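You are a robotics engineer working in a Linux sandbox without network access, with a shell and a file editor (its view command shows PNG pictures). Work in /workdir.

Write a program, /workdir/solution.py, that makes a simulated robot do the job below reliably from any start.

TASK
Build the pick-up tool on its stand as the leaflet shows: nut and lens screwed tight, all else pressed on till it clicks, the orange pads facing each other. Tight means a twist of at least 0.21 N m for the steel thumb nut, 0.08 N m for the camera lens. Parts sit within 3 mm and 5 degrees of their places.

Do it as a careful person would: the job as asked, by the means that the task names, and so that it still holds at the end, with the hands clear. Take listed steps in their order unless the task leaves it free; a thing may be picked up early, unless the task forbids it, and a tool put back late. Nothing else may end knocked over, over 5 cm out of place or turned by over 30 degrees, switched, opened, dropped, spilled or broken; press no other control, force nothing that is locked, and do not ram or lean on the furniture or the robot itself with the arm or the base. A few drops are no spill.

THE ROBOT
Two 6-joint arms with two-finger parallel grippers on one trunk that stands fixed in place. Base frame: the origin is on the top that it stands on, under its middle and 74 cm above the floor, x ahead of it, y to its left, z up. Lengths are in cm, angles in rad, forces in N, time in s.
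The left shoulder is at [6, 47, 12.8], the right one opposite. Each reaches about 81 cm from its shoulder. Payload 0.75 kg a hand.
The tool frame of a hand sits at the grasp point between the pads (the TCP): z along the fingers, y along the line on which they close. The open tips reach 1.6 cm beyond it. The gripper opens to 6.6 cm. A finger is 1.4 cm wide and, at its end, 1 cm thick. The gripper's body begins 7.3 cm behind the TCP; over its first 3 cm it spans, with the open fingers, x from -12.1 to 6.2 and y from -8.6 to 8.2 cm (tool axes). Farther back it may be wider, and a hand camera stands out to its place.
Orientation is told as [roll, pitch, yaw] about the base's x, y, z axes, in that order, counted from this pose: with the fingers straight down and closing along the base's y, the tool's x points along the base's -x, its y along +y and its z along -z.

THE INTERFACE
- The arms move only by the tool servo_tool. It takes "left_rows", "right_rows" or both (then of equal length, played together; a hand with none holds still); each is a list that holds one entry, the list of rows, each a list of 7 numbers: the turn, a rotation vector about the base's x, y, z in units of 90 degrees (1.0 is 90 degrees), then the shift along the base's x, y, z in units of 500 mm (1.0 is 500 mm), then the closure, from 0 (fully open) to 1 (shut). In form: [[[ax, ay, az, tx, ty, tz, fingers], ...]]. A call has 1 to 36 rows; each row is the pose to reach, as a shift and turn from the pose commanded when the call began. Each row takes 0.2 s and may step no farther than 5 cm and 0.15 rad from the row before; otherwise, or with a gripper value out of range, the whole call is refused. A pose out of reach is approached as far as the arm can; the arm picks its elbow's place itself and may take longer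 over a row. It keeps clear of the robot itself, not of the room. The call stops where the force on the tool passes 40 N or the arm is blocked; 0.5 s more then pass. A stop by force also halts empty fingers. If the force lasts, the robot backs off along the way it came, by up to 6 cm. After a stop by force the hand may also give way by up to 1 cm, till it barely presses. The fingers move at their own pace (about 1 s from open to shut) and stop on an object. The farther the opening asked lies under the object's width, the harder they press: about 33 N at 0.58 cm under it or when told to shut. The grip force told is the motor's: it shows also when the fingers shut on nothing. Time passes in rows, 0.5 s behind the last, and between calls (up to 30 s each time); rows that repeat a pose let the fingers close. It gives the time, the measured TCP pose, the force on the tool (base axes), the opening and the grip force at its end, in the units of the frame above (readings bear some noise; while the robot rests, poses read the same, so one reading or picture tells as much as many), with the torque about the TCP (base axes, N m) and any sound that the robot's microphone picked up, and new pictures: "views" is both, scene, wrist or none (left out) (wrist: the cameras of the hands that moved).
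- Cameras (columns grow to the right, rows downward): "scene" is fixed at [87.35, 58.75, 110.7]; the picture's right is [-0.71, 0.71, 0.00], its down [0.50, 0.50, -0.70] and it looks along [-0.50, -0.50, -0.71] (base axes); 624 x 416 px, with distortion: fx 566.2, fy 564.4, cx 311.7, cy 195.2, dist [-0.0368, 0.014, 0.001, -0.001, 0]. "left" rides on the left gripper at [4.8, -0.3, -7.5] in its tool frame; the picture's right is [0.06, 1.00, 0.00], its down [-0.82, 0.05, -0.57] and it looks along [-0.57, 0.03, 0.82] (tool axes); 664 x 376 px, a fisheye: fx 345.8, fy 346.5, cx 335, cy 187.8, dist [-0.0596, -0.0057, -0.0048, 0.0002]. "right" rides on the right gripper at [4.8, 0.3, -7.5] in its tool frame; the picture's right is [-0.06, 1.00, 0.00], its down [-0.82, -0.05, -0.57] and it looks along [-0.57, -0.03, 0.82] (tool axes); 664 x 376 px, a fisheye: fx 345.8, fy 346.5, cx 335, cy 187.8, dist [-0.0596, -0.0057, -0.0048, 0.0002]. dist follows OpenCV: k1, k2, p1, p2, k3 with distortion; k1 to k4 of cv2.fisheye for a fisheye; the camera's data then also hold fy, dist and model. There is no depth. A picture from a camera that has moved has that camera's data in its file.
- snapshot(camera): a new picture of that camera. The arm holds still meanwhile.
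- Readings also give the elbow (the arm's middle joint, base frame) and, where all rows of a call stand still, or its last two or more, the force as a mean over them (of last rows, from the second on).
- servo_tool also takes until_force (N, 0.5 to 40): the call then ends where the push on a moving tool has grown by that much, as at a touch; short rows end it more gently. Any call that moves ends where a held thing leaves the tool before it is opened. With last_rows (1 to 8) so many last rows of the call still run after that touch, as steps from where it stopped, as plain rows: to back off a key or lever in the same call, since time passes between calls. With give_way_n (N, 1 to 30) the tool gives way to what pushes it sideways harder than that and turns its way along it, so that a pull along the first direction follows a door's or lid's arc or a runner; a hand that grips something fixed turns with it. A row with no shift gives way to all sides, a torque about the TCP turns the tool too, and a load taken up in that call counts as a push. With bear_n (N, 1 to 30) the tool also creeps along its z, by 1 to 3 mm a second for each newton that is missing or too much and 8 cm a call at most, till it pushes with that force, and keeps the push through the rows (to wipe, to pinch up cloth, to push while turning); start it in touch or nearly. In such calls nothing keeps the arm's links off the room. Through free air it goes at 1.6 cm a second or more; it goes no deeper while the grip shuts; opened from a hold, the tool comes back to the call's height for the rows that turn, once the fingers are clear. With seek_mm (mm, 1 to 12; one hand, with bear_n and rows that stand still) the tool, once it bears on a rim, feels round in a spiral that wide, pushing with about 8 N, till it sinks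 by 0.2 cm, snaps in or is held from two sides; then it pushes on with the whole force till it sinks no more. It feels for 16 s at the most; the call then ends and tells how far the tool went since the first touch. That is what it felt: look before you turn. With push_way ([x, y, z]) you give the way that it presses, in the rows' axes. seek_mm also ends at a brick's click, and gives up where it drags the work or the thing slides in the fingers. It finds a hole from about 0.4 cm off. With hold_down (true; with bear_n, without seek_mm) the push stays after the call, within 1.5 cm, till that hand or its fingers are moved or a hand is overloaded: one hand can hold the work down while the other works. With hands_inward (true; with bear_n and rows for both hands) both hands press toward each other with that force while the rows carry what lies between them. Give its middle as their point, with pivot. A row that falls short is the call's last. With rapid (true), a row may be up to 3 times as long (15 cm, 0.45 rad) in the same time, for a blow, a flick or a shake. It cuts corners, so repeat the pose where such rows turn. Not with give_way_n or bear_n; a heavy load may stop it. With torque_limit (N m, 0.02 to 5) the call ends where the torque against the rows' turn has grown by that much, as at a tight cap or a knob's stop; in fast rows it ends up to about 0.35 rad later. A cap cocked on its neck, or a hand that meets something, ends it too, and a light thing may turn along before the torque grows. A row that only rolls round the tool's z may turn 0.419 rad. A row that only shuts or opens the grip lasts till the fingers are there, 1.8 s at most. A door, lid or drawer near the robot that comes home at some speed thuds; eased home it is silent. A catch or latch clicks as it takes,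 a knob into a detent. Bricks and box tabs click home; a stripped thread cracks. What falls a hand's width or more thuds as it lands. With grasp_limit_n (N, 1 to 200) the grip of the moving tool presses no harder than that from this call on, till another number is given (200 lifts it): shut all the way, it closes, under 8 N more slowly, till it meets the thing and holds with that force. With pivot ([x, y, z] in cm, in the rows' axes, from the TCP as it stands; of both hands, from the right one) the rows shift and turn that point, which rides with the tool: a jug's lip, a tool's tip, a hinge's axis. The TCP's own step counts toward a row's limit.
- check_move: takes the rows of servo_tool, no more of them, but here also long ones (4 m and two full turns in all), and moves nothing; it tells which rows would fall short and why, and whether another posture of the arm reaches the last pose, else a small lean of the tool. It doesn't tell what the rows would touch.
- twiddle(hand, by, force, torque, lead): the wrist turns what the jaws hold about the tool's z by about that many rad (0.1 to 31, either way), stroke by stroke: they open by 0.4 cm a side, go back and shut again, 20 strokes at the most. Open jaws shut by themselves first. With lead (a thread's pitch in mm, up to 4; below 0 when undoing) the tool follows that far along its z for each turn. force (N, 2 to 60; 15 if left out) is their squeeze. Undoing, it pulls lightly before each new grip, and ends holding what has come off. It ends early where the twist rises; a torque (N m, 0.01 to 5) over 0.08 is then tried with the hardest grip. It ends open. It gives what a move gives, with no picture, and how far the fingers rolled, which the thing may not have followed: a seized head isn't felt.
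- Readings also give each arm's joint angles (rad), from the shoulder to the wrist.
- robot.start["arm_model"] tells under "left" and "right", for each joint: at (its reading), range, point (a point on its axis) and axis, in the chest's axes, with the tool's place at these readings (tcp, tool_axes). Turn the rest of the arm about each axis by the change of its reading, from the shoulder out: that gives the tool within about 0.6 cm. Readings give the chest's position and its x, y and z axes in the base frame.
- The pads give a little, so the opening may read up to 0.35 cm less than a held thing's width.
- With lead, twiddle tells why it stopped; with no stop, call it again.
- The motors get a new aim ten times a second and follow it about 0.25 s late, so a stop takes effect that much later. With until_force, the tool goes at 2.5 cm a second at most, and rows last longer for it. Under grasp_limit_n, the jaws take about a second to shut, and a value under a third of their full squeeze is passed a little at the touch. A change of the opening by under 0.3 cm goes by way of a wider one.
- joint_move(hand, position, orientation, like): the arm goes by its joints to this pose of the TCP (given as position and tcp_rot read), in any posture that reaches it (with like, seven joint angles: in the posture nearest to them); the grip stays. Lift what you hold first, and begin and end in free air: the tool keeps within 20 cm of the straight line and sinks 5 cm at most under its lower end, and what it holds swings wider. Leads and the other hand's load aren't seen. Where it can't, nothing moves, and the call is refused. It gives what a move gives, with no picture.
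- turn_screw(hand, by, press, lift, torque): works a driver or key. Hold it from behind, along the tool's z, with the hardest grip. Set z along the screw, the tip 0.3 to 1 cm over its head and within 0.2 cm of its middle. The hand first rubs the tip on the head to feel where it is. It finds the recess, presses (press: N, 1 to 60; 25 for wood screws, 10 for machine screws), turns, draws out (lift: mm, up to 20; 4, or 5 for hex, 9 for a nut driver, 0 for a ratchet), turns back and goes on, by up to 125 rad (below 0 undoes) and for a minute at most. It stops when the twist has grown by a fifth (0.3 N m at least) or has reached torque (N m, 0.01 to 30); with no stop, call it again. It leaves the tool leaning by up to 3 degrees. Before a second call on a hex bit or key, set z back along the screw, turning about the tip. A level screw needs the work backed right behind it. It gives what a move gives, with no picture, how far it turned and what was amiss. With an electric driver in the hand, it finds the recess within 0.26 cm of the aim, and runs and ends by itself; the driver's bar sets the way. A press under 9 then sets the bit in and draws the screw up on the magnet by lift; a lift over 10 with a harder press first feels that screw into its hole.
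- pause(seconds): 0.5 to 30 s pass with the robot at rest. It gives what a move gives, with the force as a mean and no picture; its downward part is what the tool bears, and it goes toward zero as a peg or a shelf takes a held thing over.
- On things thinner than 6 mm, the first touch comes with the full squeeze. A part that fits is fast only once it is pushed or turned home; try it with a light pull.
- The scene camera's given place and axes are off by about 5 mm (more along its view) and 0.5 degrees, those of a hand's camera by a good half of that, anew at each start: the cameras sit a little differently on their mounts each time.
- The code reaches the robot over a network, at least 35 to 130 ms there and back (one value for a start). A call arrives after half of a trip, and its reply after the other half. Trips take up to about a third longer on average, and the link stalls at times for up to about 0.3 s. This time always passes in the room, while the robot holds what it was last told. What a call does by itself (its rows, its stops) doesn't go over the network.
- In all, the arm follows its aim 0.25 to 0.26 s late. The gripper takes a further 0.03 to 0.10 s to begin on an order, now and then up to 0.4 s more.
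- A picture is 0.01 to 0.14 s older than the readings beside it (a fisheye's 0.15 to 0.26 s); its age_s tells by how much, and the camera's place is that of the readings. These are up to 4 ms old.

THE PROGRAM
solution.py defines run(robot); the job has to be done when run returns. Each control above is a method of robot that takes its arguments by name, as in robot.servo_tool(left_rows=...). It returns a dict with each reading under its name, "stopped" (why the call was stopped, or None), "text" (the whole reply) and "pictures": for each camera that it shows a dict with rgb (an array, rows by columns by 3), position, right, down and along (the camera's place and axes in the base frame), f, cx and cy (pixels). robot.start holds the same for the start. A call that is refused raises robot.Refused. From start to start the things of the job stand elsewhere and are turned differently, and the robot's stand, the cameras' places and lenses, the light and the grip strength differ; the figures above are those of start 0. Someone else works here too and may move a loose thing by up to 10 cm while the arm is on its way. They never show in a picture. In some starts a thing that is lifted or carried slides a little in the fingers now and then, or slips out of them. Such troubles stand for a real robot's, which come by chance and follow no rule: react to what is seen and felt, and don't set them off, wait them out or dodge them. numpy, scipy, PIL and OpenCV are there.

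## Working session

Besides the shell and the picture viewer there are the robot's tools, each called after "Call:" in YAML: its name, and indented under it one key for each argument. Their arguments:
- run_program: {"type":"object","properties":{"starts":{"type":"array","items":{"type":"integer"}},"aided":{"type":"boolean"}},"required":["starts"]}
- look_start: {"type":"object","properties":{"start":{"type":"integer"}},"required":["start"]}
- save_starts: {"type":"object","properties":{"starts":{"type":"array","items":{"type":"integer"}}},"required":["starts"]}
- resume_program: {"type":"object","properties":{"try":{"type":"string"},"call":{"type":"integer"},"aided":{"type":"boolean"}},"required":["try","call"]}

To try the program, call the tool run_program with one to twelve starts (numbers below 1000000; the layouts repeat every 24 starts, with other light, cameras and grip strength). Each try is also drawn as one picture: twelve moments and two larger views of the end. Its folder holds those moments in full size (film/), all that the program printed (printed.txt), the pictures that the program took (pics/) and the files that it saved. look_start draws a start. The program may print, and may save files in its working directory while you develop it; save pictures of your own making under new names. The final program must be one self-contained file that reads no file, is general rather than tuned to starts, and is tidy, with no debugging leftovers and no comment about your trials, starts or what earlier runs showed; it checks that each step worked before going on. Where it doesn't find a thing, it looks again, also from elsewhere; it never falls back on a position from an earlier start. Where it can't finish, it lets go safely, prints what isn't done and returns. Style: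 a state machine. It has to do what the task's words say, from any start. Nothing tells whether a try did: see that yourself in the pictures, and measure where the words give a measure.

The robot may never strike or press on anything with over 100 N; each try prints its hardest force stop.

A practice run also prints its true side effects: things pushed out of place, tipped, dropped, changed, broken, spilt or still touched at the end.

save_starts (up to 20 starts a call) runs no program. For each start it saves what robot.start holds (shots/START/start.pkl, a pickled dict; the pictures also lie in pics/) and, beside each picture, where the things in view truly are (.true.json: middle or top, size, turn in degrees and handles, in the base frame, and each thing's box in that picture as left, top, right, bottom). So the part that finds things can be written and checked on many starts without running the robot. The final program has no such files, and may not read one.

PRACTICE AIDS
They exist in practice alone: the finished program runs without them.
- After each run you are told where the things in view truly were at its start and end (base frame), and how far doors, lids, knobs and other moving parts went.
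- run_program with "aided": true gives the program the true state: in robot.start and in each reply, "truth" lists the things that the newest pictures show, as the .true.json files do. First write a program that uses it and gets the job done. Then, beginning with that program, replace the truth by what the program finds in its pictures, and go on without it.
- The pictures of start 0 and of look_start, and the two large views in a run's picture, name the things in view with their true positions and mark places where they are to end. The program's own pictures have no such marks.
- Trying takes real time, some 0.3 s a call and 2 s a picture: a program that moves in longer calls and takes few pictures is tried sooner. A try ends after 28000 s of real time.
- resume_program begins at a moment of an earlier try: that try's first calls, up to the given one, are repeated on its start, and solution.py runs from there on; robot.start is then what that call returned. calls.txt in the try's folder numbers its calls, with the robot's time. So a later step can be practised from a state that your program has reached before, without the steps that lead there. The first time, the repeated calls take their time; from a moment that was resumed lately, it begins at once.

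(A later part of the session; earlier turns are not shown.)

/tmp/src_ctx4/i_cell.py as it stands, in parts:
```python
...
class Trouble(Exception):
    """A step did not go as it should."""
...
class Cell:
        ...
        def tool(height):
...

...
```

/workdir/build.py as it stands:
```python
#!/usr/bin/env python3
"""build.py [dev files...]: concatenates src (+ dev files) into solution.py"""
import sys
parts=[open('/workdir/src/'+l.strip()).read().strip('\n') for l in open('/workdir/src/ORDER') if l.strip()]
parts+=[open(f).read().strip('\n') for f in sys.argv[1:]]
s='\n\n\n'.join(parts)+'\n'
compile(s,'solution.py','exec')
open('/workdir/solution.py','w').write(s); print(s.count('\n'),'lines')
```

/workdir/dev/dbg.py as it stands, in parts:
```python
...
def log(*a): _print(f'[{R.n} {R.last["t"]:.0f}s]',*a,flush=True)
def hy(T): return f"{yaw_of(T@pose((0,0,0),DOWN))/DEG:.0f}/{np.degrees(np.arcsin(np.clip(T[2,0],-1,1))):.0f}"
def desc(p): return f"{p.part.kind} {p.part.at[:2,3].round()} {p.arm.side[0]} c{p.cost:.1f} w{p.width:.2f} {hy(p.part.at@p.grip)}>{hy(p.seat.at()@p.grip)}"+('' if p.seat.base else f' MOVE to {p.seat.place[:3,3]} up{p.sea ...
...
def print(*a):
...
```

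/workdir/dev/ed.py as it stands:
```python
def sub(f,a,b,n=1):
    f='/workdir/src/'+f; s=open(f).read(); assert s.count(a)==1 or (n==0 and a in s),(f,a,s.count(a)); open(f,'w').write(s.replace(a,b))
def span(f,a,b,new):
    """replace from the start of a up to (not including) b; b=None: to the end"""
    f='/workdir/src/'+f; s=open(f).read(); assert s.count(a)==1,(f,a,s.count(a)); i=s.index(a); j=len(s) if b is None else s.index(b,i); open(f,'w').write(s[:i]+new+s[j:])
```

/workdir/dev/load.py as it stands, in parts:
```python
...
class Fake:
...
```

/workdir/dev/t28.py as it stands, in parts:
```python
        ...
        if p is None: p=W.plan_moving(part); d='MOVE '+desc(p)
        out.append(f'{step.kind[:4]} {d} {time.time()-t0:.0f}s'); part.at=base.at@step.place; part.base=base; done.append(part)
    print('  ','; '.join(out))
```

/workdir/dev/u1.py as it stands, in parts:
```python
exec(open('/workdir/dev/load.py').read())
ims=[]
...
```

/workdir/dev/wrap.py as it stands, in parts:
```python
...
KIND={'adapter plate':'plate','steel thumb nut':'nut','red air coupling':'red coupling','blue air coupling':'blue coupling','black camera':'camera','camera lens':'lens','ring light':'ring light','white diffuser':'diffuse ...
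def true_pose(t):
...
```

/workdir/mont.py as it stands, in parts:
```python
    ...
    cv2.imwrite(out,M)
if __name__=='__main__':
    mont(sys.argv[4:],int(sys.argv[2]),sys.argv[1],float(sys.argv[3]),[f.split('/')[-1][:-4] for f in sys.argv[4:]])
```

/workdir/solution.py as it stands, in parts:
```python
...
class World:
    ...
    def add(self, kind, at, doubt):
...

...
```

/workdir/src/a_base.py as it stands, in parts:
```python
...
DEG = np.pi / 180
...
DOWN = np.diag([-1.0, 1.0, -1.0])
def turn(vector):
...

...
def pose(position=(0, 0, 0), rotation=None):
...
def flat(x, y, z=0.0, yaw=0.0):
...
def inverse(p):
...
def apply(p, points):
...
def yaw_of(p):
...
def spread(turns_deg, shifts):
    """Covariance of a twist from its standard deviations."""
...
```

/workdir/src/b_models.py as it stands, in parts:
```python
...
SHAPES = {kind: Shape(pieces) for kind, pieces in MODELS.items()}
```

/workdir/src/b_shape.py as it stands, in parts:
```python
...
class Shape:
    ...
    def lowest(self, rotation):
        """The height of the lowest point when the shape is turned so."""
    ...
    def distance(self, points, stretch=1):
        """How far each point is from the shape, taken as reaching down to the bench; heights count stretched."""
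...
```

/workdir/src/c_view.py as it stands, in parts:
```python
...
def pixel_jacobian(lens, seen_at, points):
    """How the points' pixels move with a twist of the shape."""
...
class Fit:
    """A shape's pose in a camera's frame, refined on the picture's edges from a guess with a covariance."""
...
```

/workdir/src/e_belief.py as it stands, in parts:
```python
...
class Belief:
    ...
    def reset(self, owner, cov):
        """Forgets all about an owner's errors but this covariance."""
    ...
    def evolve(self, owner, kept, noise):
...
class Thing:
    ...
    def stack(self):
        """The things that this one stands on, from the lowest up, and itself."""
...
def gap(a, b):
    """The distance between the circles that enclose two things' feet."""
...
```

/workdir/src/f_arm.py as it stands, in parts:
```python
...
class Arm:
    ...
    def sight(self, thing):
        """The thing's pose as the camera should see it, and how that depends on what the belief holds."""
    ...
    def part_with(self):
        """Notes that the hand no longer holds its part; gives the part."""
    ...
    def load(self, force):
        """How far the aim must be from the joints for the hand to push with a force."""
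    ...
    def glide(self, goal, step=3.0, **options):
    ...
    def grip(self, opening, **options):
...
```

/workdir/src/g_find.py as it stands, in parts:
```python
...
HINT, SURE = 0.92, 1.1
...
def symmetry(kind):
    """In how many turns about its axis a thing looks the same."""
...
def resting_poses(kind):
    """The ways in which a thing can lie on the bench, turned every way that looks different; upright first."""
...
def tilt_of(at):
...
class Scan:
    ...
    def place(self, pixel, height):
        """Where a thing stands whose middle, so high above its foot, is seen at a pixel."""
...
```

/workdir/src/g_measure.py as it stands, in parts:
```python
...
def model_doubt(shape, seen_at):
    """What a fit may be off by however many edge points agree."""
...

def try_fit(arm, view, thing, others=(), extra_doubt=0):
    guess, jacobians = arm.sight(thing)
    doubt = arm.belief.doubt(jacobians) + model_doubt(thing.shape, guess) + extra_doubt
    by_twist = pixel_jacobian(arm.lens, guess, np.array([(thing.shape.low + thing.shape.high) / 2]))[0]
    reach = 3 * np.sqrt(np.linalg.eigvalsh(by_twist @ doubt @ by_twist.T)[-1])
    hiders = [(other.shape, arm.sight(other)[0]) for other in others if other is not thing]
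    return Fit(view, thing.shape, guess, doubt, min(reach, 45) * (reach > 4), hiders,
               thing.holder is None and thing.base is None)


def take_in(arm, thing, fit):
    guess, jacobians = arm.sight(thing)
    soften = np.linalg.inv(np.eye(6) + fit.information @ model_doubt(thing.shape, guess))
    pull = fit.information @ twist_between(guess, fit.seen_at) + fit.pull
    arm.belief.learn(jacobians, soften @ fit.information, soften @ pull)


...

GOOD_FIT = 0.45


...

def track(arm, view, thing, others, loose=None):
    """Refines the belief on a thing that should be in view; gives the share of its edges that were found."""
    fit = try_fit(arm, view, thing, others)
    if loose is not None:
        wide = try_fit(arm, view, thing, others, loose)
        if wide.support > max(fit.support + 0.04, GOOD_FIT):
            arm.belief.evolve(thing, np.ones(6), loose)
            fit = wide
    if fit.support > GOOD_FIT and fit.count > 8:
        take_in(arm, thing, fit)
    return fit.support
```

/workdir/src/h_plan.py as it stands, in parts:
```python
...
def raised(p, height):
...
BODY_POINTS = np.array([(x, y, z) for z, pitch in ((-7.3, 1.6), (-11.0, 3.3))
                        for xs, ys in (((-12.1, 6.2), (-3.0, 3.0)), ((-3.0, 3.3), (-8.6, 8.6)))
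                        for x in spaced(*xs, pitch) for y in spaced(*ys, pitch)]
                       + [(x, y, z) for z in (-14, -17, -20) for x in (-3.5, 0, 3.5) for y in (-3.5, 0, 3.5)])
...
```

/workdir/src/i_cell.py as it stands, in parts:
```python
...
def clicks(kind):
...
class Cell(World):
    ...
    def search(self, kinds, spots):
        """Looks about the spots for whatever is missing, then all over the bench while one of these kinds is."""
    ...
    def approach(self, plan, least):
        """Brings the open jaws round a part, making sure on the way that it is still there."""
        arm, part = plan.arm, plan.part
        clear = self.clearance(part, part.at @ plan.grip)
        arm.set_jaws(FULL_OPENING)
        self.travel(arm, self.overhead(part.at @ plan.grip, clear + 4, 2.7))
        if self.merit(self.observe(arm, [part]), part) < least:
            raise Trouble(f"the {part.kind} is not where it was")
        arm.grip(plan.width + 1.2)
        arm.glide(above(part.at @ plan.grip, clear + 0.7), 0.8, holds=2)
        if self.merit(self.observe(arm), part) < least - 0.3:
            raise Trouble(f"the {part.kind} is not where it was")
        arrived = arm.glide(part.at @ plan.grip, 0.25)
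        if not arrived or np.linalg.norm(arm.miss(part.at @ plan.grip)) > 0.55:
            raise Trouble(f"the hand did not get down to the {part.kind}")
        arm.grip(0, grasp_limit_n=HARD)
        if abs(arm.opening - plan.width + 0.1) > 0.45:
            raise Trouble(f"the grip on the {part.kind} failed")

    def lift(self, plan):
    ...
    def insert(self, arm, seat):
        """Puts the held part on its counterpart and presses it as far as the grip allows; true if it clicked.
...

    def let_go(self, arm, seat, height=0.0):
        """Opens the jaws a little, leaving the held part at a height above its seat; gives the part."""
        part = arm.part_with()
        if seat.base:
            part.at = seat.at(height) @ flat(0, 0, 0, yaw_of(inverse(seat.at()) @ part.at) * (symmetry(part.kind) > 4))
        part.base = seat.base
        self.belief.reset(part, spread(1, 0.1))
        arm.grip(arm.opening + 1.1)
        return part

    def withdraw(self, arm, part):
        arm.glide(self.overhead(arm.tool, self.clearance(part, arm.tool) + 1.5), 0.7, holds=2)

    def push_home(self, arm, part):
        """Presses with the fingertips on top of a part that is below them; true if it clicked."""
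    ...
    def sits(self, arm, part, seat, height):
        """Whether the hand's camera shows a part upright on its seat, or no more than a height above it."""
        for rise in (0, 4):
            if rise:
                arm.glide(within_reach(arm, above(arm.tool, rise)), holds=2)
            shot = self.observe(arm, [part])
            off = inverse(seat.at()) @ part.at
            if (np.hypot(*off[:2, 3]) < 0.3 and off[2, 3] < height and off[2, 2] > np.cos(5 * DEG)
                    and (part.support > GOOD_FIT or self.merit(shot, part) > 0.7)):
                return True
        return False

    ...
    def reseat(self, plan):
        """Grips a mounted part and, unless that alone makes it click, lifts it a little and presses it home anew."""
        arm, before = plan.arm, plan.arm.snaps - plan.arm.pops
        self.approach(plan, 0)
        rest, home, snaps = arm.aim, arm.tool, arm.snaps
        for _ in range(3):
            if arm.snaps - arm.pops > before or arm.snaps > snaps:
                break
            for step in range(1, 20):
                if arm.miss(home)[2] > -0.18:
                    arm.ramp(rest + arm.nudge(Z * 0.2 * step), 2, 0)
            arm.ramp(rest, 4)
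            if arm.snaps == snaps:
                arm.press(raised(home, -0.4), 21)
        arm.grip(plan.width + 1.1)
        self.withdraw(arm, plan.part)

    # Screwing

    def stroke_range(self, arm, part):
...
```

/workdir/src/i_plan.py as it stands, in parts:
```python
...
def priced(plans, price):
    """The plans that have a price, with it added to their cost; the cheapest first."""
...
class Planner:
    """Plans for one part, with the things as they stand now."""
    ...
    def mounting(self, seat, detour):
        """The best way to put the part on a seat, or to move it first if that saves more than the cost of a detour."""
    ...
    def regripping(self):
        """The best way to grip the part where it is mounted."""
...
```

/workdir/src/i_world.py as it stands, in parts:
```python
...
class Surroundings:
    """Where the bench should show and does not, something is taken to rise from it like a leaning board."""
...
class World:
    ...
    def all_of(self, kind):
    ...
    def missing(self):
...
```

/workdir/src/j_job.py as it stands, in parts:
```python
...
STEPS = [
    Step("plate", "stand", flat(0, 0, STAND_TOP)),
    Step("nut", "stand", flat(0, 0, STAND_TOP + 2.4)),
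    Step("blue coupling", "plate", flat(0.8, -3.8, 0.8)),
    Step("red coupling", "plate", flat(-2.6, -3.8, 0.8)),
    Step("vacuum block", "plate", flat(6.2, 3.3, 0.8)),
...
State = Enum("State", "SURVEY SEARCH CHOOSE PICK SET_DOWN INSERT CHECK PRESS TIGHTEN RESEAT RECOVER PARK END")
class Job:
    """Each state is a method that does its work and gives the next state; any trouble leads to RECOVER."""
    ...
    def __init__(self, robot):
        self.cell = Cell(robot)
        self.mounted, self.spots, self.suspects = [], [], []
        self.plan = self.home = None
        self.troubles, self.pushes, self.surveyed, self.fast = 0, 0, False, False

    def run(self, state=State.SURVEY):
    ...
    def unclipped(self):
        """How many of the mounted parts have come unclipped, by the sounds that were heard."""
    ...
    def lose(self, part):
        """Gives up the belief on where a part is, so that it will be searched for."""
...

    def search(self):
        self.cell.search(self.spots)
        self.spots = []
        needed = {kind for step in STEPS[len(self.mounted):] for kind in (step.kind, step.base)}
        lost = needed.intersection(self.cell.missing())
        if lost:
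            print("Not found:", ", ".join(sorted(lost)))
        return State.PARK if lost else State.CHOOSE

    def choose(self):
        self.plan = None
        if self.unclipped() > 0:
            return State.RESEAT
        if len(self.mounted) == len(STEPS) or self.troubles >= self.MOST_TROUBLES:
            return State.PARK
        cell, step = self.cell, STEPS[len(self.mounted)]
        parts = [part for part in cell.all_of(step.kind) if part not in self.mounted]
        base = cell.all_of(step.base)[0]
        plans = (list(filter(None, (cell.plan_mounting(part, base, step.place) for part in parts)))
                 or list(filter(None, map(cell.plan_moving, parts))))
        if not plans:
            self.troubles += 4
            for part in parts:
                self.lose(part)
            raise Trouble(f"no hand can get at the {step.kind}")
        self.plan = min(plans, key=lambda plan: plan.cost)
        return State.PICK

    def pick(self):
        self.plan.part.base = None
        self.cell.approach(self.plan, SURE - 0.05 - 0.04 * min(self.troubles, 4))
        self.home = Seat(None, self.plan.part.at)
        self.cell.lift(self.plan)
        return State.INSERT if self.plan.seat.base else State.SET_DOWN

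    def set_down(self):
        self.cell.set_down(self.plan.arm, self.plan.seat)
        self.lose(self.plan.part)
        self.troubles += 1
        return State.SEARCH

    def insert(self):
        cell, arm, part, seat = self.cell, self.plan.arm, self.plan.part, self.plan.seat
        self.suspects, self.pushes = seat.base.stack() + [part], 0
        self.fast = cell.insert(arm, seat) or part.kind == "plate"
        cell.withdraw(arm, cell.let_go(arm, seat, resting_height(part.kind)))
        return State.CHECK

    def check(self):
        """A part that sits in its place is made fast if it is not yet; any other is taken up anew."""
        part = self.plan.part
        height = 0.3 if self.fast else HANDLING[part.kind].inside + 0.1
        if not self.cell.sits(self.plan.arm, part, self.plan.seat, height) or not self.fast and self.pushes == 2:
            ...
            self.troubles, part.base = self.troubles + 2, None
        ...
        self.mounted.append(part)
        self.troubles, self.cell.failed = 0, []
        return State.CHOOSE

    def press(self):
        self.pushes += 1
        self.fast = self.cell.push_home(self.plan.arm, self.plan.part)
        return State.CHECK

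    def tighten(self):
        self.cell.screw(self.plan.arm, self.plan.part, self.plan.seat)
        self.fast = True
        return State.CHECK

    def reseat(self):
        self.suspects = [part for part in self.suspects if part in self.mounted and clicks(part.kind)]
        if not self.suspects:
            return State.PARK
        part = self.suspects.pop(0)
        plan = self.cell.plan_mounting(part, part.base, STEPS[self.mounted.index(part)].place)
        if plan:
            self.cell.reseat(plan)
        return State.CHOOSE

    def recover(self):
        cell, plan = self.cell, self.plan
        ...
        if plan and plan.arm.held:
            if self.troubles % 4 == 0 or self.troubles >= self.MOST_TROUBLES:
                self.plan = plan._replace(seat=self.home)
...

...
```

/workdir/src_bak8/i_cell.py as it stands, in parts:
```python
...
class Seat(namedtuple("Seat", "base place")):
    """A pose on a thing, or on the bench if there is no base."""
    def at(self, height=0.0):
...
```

```bash
cd /workdir; python3 - <<'E'
exec(open('/workdir/dev/ed.py').read())
span('g_measure.py','def try_fit(','def take_in','''def try_fit(arm, view, thing, others=(), extra_doubt=0, change=None):
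    guess, jacobians = arm.sight(thing)
    doubt = arm.belief.doubt(jacobians) + model_doubt(thing.shape, guess) + extra_doubt
    by_twist = pixel_jacobian(arm.lens, guess, np.array([(thing.shape.low + thing.shape.high) / 2]))[0]
    reach = 3 * np.sqrt(np.linalg.eigvalsh(by_twist @ doubt @ by_twist.T)[-1])
    hiders = [(other.shape, arm.sight(other)[0]) for other in others if other is not thing]
    return Fit(view, thing.shape, guess, doubt, min(reach, 45) * (reach > 4), hiders,
               thing.holder is None and thing.base is None, None if change is None else inverse(arm.mount) @ change @ thing.at)


''')
sub('g_measure.py','GOOD_FIT = 0.45\n','GOOD_FIT, HELD_FIT = 0.45, 0.33\n')
span('g_measure.py','def track(',None,'''def track(arm, view, thing, others, loose=None):
    """Refines the belief on a thing that should be in view; gives the share of its edges that were found."""
    fit, good = try_fit(arm, view, thing, others), HELD_FIT if thing.holder else GOOD_FIT
    if loose is not None:
        wide = try_fit(arm, view, thing, others, loose)
        if thing.holder and max(fit.support, wide.support) < good + 0.05:
            loose = 6 * loose
            changes = [pose(Z * slide, turn((0, pitch * DEG, spin * DEG))) for slide in (-0.6, 0, 0.6, 1.2) for pitch in (0, -12, 12)
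                       for spin in ((0, -10, 10) if thing.kind == "plate" else [0])]
            wide = max((try_fit(arm, view, thing, others, loose, change) for change in changes), key=lambda fit: fit.support)
        if wide.support > max(fit.support + 0.04, good + 0.05):
            arm.belief.evolve(thing, np.ones(6), loose)
            fit = wide
    if fit.support > good and fit.count > 8:
        take_in(arm, thing, fit)
    return fit.support
''')
sub('i_cell.py','''        arrived = arm.glide(part.at @ plan.grip, 0.25)
        if not arrived or np.linalg''','''        arm.glide(part.at @ plan.grip, 0.25)
        if arm.reply["stopped"] or np.linalg''')
span('i_cell.py','    def let_go(','    def withdraw','''    def let_go(self, arm, seat, height=0.0):
        """Opens the jaws a little, leaving the held part at a height above its seat; gives the part."""
        part = arm.part_with()
        self.rest_on(part, seat, height)
        arm.grip(arm.opening + 1.1)
        return part

    def rest_on(self, part, seat, height=0.0):
        if seat.base:
            part.at = seat.at(height) @ flat(0, 0, 0, yaw_of(inverse(seat.at()) @ part.at) * (symmetry(part.kind) > 4))
        part.base = seat.base
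        self.belief.reset(part, spread(1, 0.1))

''')
sub('i_cell.py','''            if (np.hypot(*off[:2, 3]) < 0.3 and off[2, 3] < height and off[2, 2] > np.cos(5 * DEG)
                    and (part.support''','''            top = apply(off, Z * tall) - Z * tall
            if (np.hypot(*top[:2]) < 0.22 + 0.04 * tall and top[2] < height and tilt_of(off) < (5 + 4 / part.shape.radius) * DEG
                    and (part.support''')
sub('i_cell.py','''        for rise in (0, 4):
            if rise:''','''        tall = part.shape.high[2]
        for rise in (0, 4):
            if rise:''')
# job
sub('j_job.py','''        self.mounted, self.spots, self.suspects = [], [], []
        self.plan = self.home = None
        self.troubles, self.pushes, self.surveyed, self.fast = 0, 0, False, False
''','''        self.mounted, self.spots, self.reseated = [], [], []
        self.plan = self.home = self.handled = None
        self.troubles, self.moves, self.pushes, self.surveyed, self.fast = 0, 0, 0, False, False
''')
span('j_job.py','    def search(self):','    def insert(self):','''    def search(self):
        self.plan, spots, self.spots = None, self.spots, []
        needed = [kind for step in STEPS[len(self.mounted):][:1] for kind in (step.kind, step.base)]
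        self.cell.search(needed, spots)
        if needed and not (self.loose_parts() and self.cell.all_of(needed[1])):
            print("Not found:", ", ".join(self.cell.missing()))
            return State.PARK
        return State.CHOOSE

    def loose_parts(self):
        """The parts at hand for the next step."""
        return [part for part in self.cell.all_of(STEPS[len(self.mounted)].kind) if part not in self.mounted]

    def seat(self, ahead=0):
        step = STEPS[len(self.mounted) + ahead]
        return Seat(self.cell.all_of(step.base)[0], step.place)

    def plan_for(self, part, ahead=0):
        return Planner(self.cell, part).mounting(self.seat(ahead), 5 + 8 * self.moves)

    def sequel_cost(self, plan):
        """The cost of mounting the other part of a pair after the one of this plan."""
        part = plan.part
        at, part.at = part.at, self.seat().at()
        sequel = self.plan_for(next(other for other in self.loose_parts() if other is not part), 1)
        part.at = at
        return sequel.cost if sequel else 99

    def choose(self):
        self.plan = None
        if self.unclipped() <= 0:
            self.reseated = []
        elif len(self.reseated) < 16:
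            return State.RESEAT
        if len(self.mounted) == len(STEPS) or self.troubles >= self.MOST_TROUBLES:
            return State.PARK
        parts = self.loose_parts()
        plans = list(filter(None, map(self.plan_for, parts)))
        if not plans:
            self.troubles += 3
            for part in parts:
                self.lose(part)
            raise Trouble(f"no hand can get at the {parts[0].kind}")
        self.plan = priced(plans, self.sequel_cost)[0] if len(plans) > 1 else plans[0]
        return State.PICK

    def pick(self):
        self.handled = self.plan.part
        self.handled.base = None
        self.cell.approach(self.plan, SURE - 0.05 - 0.04 * min(self.troubles, 4))
        self.home = Seat(None, self.handled.at)
        self.cell.lift(self.plan)
        return State.INSERT if self.plan.seat.base else State.SET_DOWN

    def set_down(self):
        self.cell.set_down(self.plan.arm, self.plan.seat)
        self.lose(self.plan.part)
        self.troubles, self.moves = self.troubles + 1, self.moves + 1
        return State.SEARCH

''')
sub('j_job.py','self.suspects, self.pushes = seat.base.stack() + [part], 0','self.pushes = 0')
sub('j_job.py','''        self.troubles, self.cell.failed = 0, []
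        return State.CHOOSE''','''        self.troubles, self.moves, self.cell.failed = 0, 0, []
        return State.SEARCH''')
sub('j_job.py','''self.plan.arm, self.plan.part)
        return State.CHECK

    def tighten''','''self.plan.arm, self.plan.part)
        if self.fast:
            self.cell.rest_on(self.plan.part, self.plan.seat)
        return State.CHECK

    def tighten''')
span('j_job.py','    def reseat(self):','    def recover','''    def reseat(self):
        """Tries the clipped parts in turn, first those near and under the part that was handled last."""
        part = min((part for part in self.mounted if clicks(part.kind)),
                   key=lambda part: 2 * self.reseated.count(part) + 1.2 * len(part.stack()) + max(0, gap(part, self.handled) + 3))
        self.reseated.append(part)
        plan = Planner(self.cell, part).regripping()
        if not plan or self.cell.reseat(plan):
            self.reseated += [part] * 2
        return State.CHOOSE

''')
sub('j_job.py','if self.troubles % 4 == 0 or self.troubles >= self.MOST_TROUBLES:','if self.troubles % 4 == 0 or self.troubles >= self.MOST_TROUBLES or 0 < plan.part.support < HELD_FIT:')
sub('i_cell.py','''lifts it a little and presses it home anew."""
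        arm, before = plan.arm, plan.arm.snaps - plan.arm.pops
        self.approach(plan, 0)''','''lifts it a little and presses it home anew."""
        arm, before = plan.arm, plan.arm.snaps - plan.arm.pops
        self.approach(plan, 0)''')
sub('i_cell.py','''        self.withdraw(arm, plan.part)

    # Screwing''','''        self.withdraw(arm, plan.part)
        return arm.snaps - arm.pops > before or arm.snaps > snaps

    # Screwing''')
E
cat > dev/u3.py <<'E'
# offline planning over all layouts from the true poses (no guard unless online)
import sys
if 'Job' not in globals(): exec(open('/workdir/dev/load.py').read())
cv2.setNumThreads(1)
def hy(T): return f"{yaw_of(T@pose((0,0,0),DOWN))/DEG:.0f}/{np.degrees(np.arcsin(np.clip(T[2,0],-1,1))):.0f}"
def desc(p):
    if p is None: return 'NONE'
    return f"{p.arm.side[0]}{p.cost:.0f} {hy(p.part.at@p.grip)}>{hy(p.seat.at()@p.grip)}"+('' if p.seat.base else f' MOVE{tuple(int(v) for v in p.seat.place[:2,3])} t{tilt_of(p.seat.place)/DEG:.0f} drop{p.seat.place[2,3]+p.part.shape.lowest(p.seat.place[:3,:3]):.1f}')
def all_truth(st):
    th={}
    for c in ['scene','left','right']:
        for t in json.load(open(f'/workdir/shots/{st%24}/pics/000_{c}.true.json'))['things']: th[(t['name'],tuple(t['centre']))]=t
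    return list(th.values())
def fake_guard(arm,tool,slack=0):
    r=np.hypot(*(tool[:2,3]-arm.shoulder[:2])); body=apply(tool,BODY_POINTS)
    return r>12+slack and np.hypot(*(body[:,:2]-arm.shoulder[:2]).T).min()>8.3+slack and np.hypot(*body[:,:2].T).min()>6+slack
def job_for(st):
    job=Job(Fake(pickle.load(open(f'/workdir/shots/{st%24}/start.pkl','rb')))); W=job.cell; W.allowed=fake_guard; T=all_truth(st); back=st%24 in(0,11,13)
    for t in T:
        if t['name'] in KIND:
            k=KIND[t['name']]; at=true_pose(t)
            if t['tilt']>45: at=flat(*t['centre'][:2],0,t['yaw']*DEG)@resting_poses(k)[2 if t['tilt']<88 else 3][0]
            W.add(k,at,spread(1,1))
    ys=range(0,6) if back else range(-7,5)
    best=max(ys,key=lambda y:min(SHAPES['stand'].distance(apply(inverse(flat(22.3 if back else 12.7,y,0,90*DEG)),[t.at[:3,3]]))[0]-t.shape.radius for t in W.things))
    W.add('stand',flat(22.3 if back else 12.7,best,0,(90 if back else -90)*DEG),spread(1,1))
    C=Surroundings.CELLS; risen=(C[...,0]>43) if back else (C[...,0]<-8)
    for a in W.arms: risen|=np.hypot(C[...,0]-6,C[...,1]-a.shoulder[1])<11
    for t in T:
        if t['name']=='leaflet' and not back:
            l=apply(inverse(flat(*t['centre'][:2],0,t['yaw']*DEG)),C); risen|=(abs(l[...,0])<t['size'][0]/2)&(abs(l[...,1])<t['size'][1]/2)
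    risen=risen.astype(np.uint8); o,i=(np.minimum(cv2.distanceTransform(p,cv2.DIST_L2,5),99) for p in (1-risen,risen)); W.surroundings.inland=o-i
    return job
def dry_run(job,upto=14):
    out=[]; W=job.cell
    while len(job.mounted)<upto:
        t0=time.time(); step=STEPS[len(job.mounted)]; parts=job.loose_parts()
        if not parts: parts=[W.add(step.kind,flat(24,-60),spread(1,1))]; p=None; d='absent'
        else:
            try: job.handled=parts[0]; job.troubles=0; W.drop,drop=(lambda t:None),W.drop; job.unclipped=lambda:0; job.choose(); p=job.plan
            except Trouble: p=None
            finally: W.drop=drop
            d=desc(p)
        part=p.part if p else parts[0]
        out.append(f"{step.kind[:4]}{tuple(int(v) for v in part.at[:2,3])} {d}".replace(', ',',')+(f' {time.time()-t0:.0f}s' if time.time()-t0>6 else ''))
        if p and not p.seat.base and job.moves<3:
            pl=p.seat.place; job.moves+=1
            if tilt_of(pl)<min(45*DEG,part.shape.tipping) or tilt_of(pl)<part.shape.tipping-10*DEG: part.at=flat(*pl[:2,3],0,yaw_of(pl))
            else: part.at=raised(pl,-pl[2,3]-part.shape.lowest(pl[:3,:3]))
            continue
        part.at=job.seat().at(); part.base=job.seat().base; job.mounted.append(part); job.moves=0
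    return out
if __name__=='__main__':
    for st in map(int,sys.argv[1:]):
        t0=time.time(); job=job_for(st); out=dry_run(job)
        cam=job.cell.all_of('camera')[0]
        print(st,f'{time.time()-t0:.0f}s','; '.join(out),'| regrip',desc(Planner(job.cell,cam).regripping())[:16],flush=True)
E
python3 build.py && (python3 dev/u3.py 10 3 > v/a.txt 2>&1 & python3 dev/u3.py 15 13 > v/b.txt 2>&1; wait; cat v/a.txt v/b.txt)
```

```text
2229 lines
10 35s plat(5,24) NONE; nut(28,21) l13 12/0>-30/0; blue(20,5) l15 6/24>15/24; red (35,22) l10 81/24>0/24; vacu(23,-22) r6 57/0>90/0; grip(32,-4) r13 16/-36>90/-36; came(21,25) l6 -38/0>0/0; lens(30,-11) r15 89/0>0/0; cup(32,-17) r12 -54/0>45/0 7s; cup(0,-29) r6 86/0>45/0; fing(35,0) l36 -77/-12>-90/-12 MOVE(30,-5) t0 drop-0.0 7s; fing(30,-5) r32 -0/12>-0/12; fing(16,-9) r14 92/-36>90/-36; ring(22,-1) l11 2/12>-0/12; diff(30,11) l7 -67/0>-15/0 | regrip l11 180/-48>180/
3 31s plat(6,23) NONE; nut(20,0) r8 -3/0>0/0; blue(19,9) r8 -179/12>-30/12; red (34,5) r10 -58/24>-45/24; vacu(25,4) r6 -18/0>90/0; grip(19,-41) r9 43/12>90/12; came(43,18) l7 -12/12>-0/12; lens(26,-3) r12 -55/0>0/0; cup(23,-17) r17 -19/12>-150/12 8s; cup(9,-22) r9 -111/12>45/12; fing(32,-5) r25 46/0>90/0 6s; fing(11,-37) r19 17/24>150/-60 MOVE(24,3) t0 drop-0.0; fing(24,3) r7 150/-12>90/-12; ring(23,21) l8 -55/12>-0/12; diff(24,35) l8 42/12>-0/12 | regrip l11 180/-48>180/
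15 29s plat(5,25) NONE; nut(21,17) l8 -74/0>0/0; blue(19,-36) r7 78/12>-30/12; red (15,10) l12 135/24>-15/24; vacu(34,-29) r7 -59/0>90/0; grip(26,-39) r7 132/0>90/0; came(23,-5) r7 29/12>0/12; lens(32,12) l12 41/0>0/0; cup(17,-19) r17 -68/24>-0/24 7s; cup(5,-23) r6 12/0>45/0; fing(0,-30) r42 124/0>0/0 7s; fing(3,-13) r34 14/-48>150/-48 MOVE(25,-6) t0 drop-0.0; fing(25,-6) r6 60/0>90/0; ring(21,25) l8 77/12>-0/12; diff(24,3) l8 21/12>-0/12 | regrip r11 180/-48>180/
13 29s plat(26,-19) r13 -66/0>-60/0; nut(-1,8) l23 108/32>0/32 MOVE(24,24) t0 drop0.0; nut(24,24) l7 60/0>-0/0; blue(27,10) l7 -178/-12>-165/-12; red (27,16) l6 -47/0>180/0; vacu(9,19) l6 -70/0>-90/0; grip(8,5) NONE; came(14,-19) r6 -21/0>180/0; lens(10,-33) r14 75/0>15/0; cup(29,25) l11 2/0>-15/0 7s; cup(0,27) l6 149/0>-135/0; fing(18,31) l13 -24/0>-90/0; fing(8,28) l7 -118/0>90/0; ring(9,-11) r8 -33/0>165/0; diff(5,-22) r7 43/0>165/0 | regrip r11 90/-48>90/-4
```

```bash
cd /workdir && wc -l src/*.py && ls dev runs | head -150
```

```text
    86 src/a_base.py
    69 src/b_models.py
   113 src/b_shape.py
   188 src/c_view.py
    33 src/d_kin.py
    78 src/e_belief.py
   251 src/f_arm.py
   231 src/g_find.py
   104 src/g_measure.py
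   188 src/h_plan.py
   347 src/i_cell.py
   175 src/i_plan.py
   142 src/i_world.py
   198 src/j_job.py
  2203 total
dev:
bias.py
crop.py
dbg.py
dims.py
e1.py
e2.py
ed.py
fing.py
geo.py
jt.py
lib0.py
load.py
pic.py
quiet.py
resume.txt
t1.py
t10.py
t11.py
t12.py
t13.py
t14.py
t15.py
t16.py
t17.py
t18.py
t19.py
t2.py
t20.py
t21.py
t22.py
t23.py
t24.py
t25.py
t26.py
t27.py
t28.py
t29.py
t3.py
t30.py
t31.py
t32.py
t33.py
t4.py
t5.py
t6.py
t7.py
t8.py
t9.py
tr.py
truths.py
u1.py
u2.py
u3.py
wrap.py
x1.py
x2.py
x3.py
x3a.py
x3b.py
x4.py
x5.py
x6.py
x_left.pkl
xs.pkl
y1.py

runs:
002_start1
004_start1
005_start2
006_start2
007_start2
008_start2
009_start2
010_start2
011_start2
012_start2
013_start2
014_start2
015_start2
016_start2
017_start2
018_start2
019_start2
020_start2
021_start2
022_start2
023_start2
024_start2
025_start2
026_start2
027_start2
028_start2
029_start2
030_start2
031_start2
032_start2
033_start2
034_start2
035_start0
035_start13
035_start3
035_start4
035_start8
035_start9
036_start0
036_start4
037_start0
038_start0
038_start1
038_start5
038_start7
039_start0
039_start1
039_start10
039_start12
039_start5
040_start0
040_start1
040_start12
040_start120
040_start121
040_start2
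040_start5
040_start7
041_start0
041_start1
041_start2
041_start7
042_start10
042_start11
042_start14
042_start15
042_start5
042_start6
```

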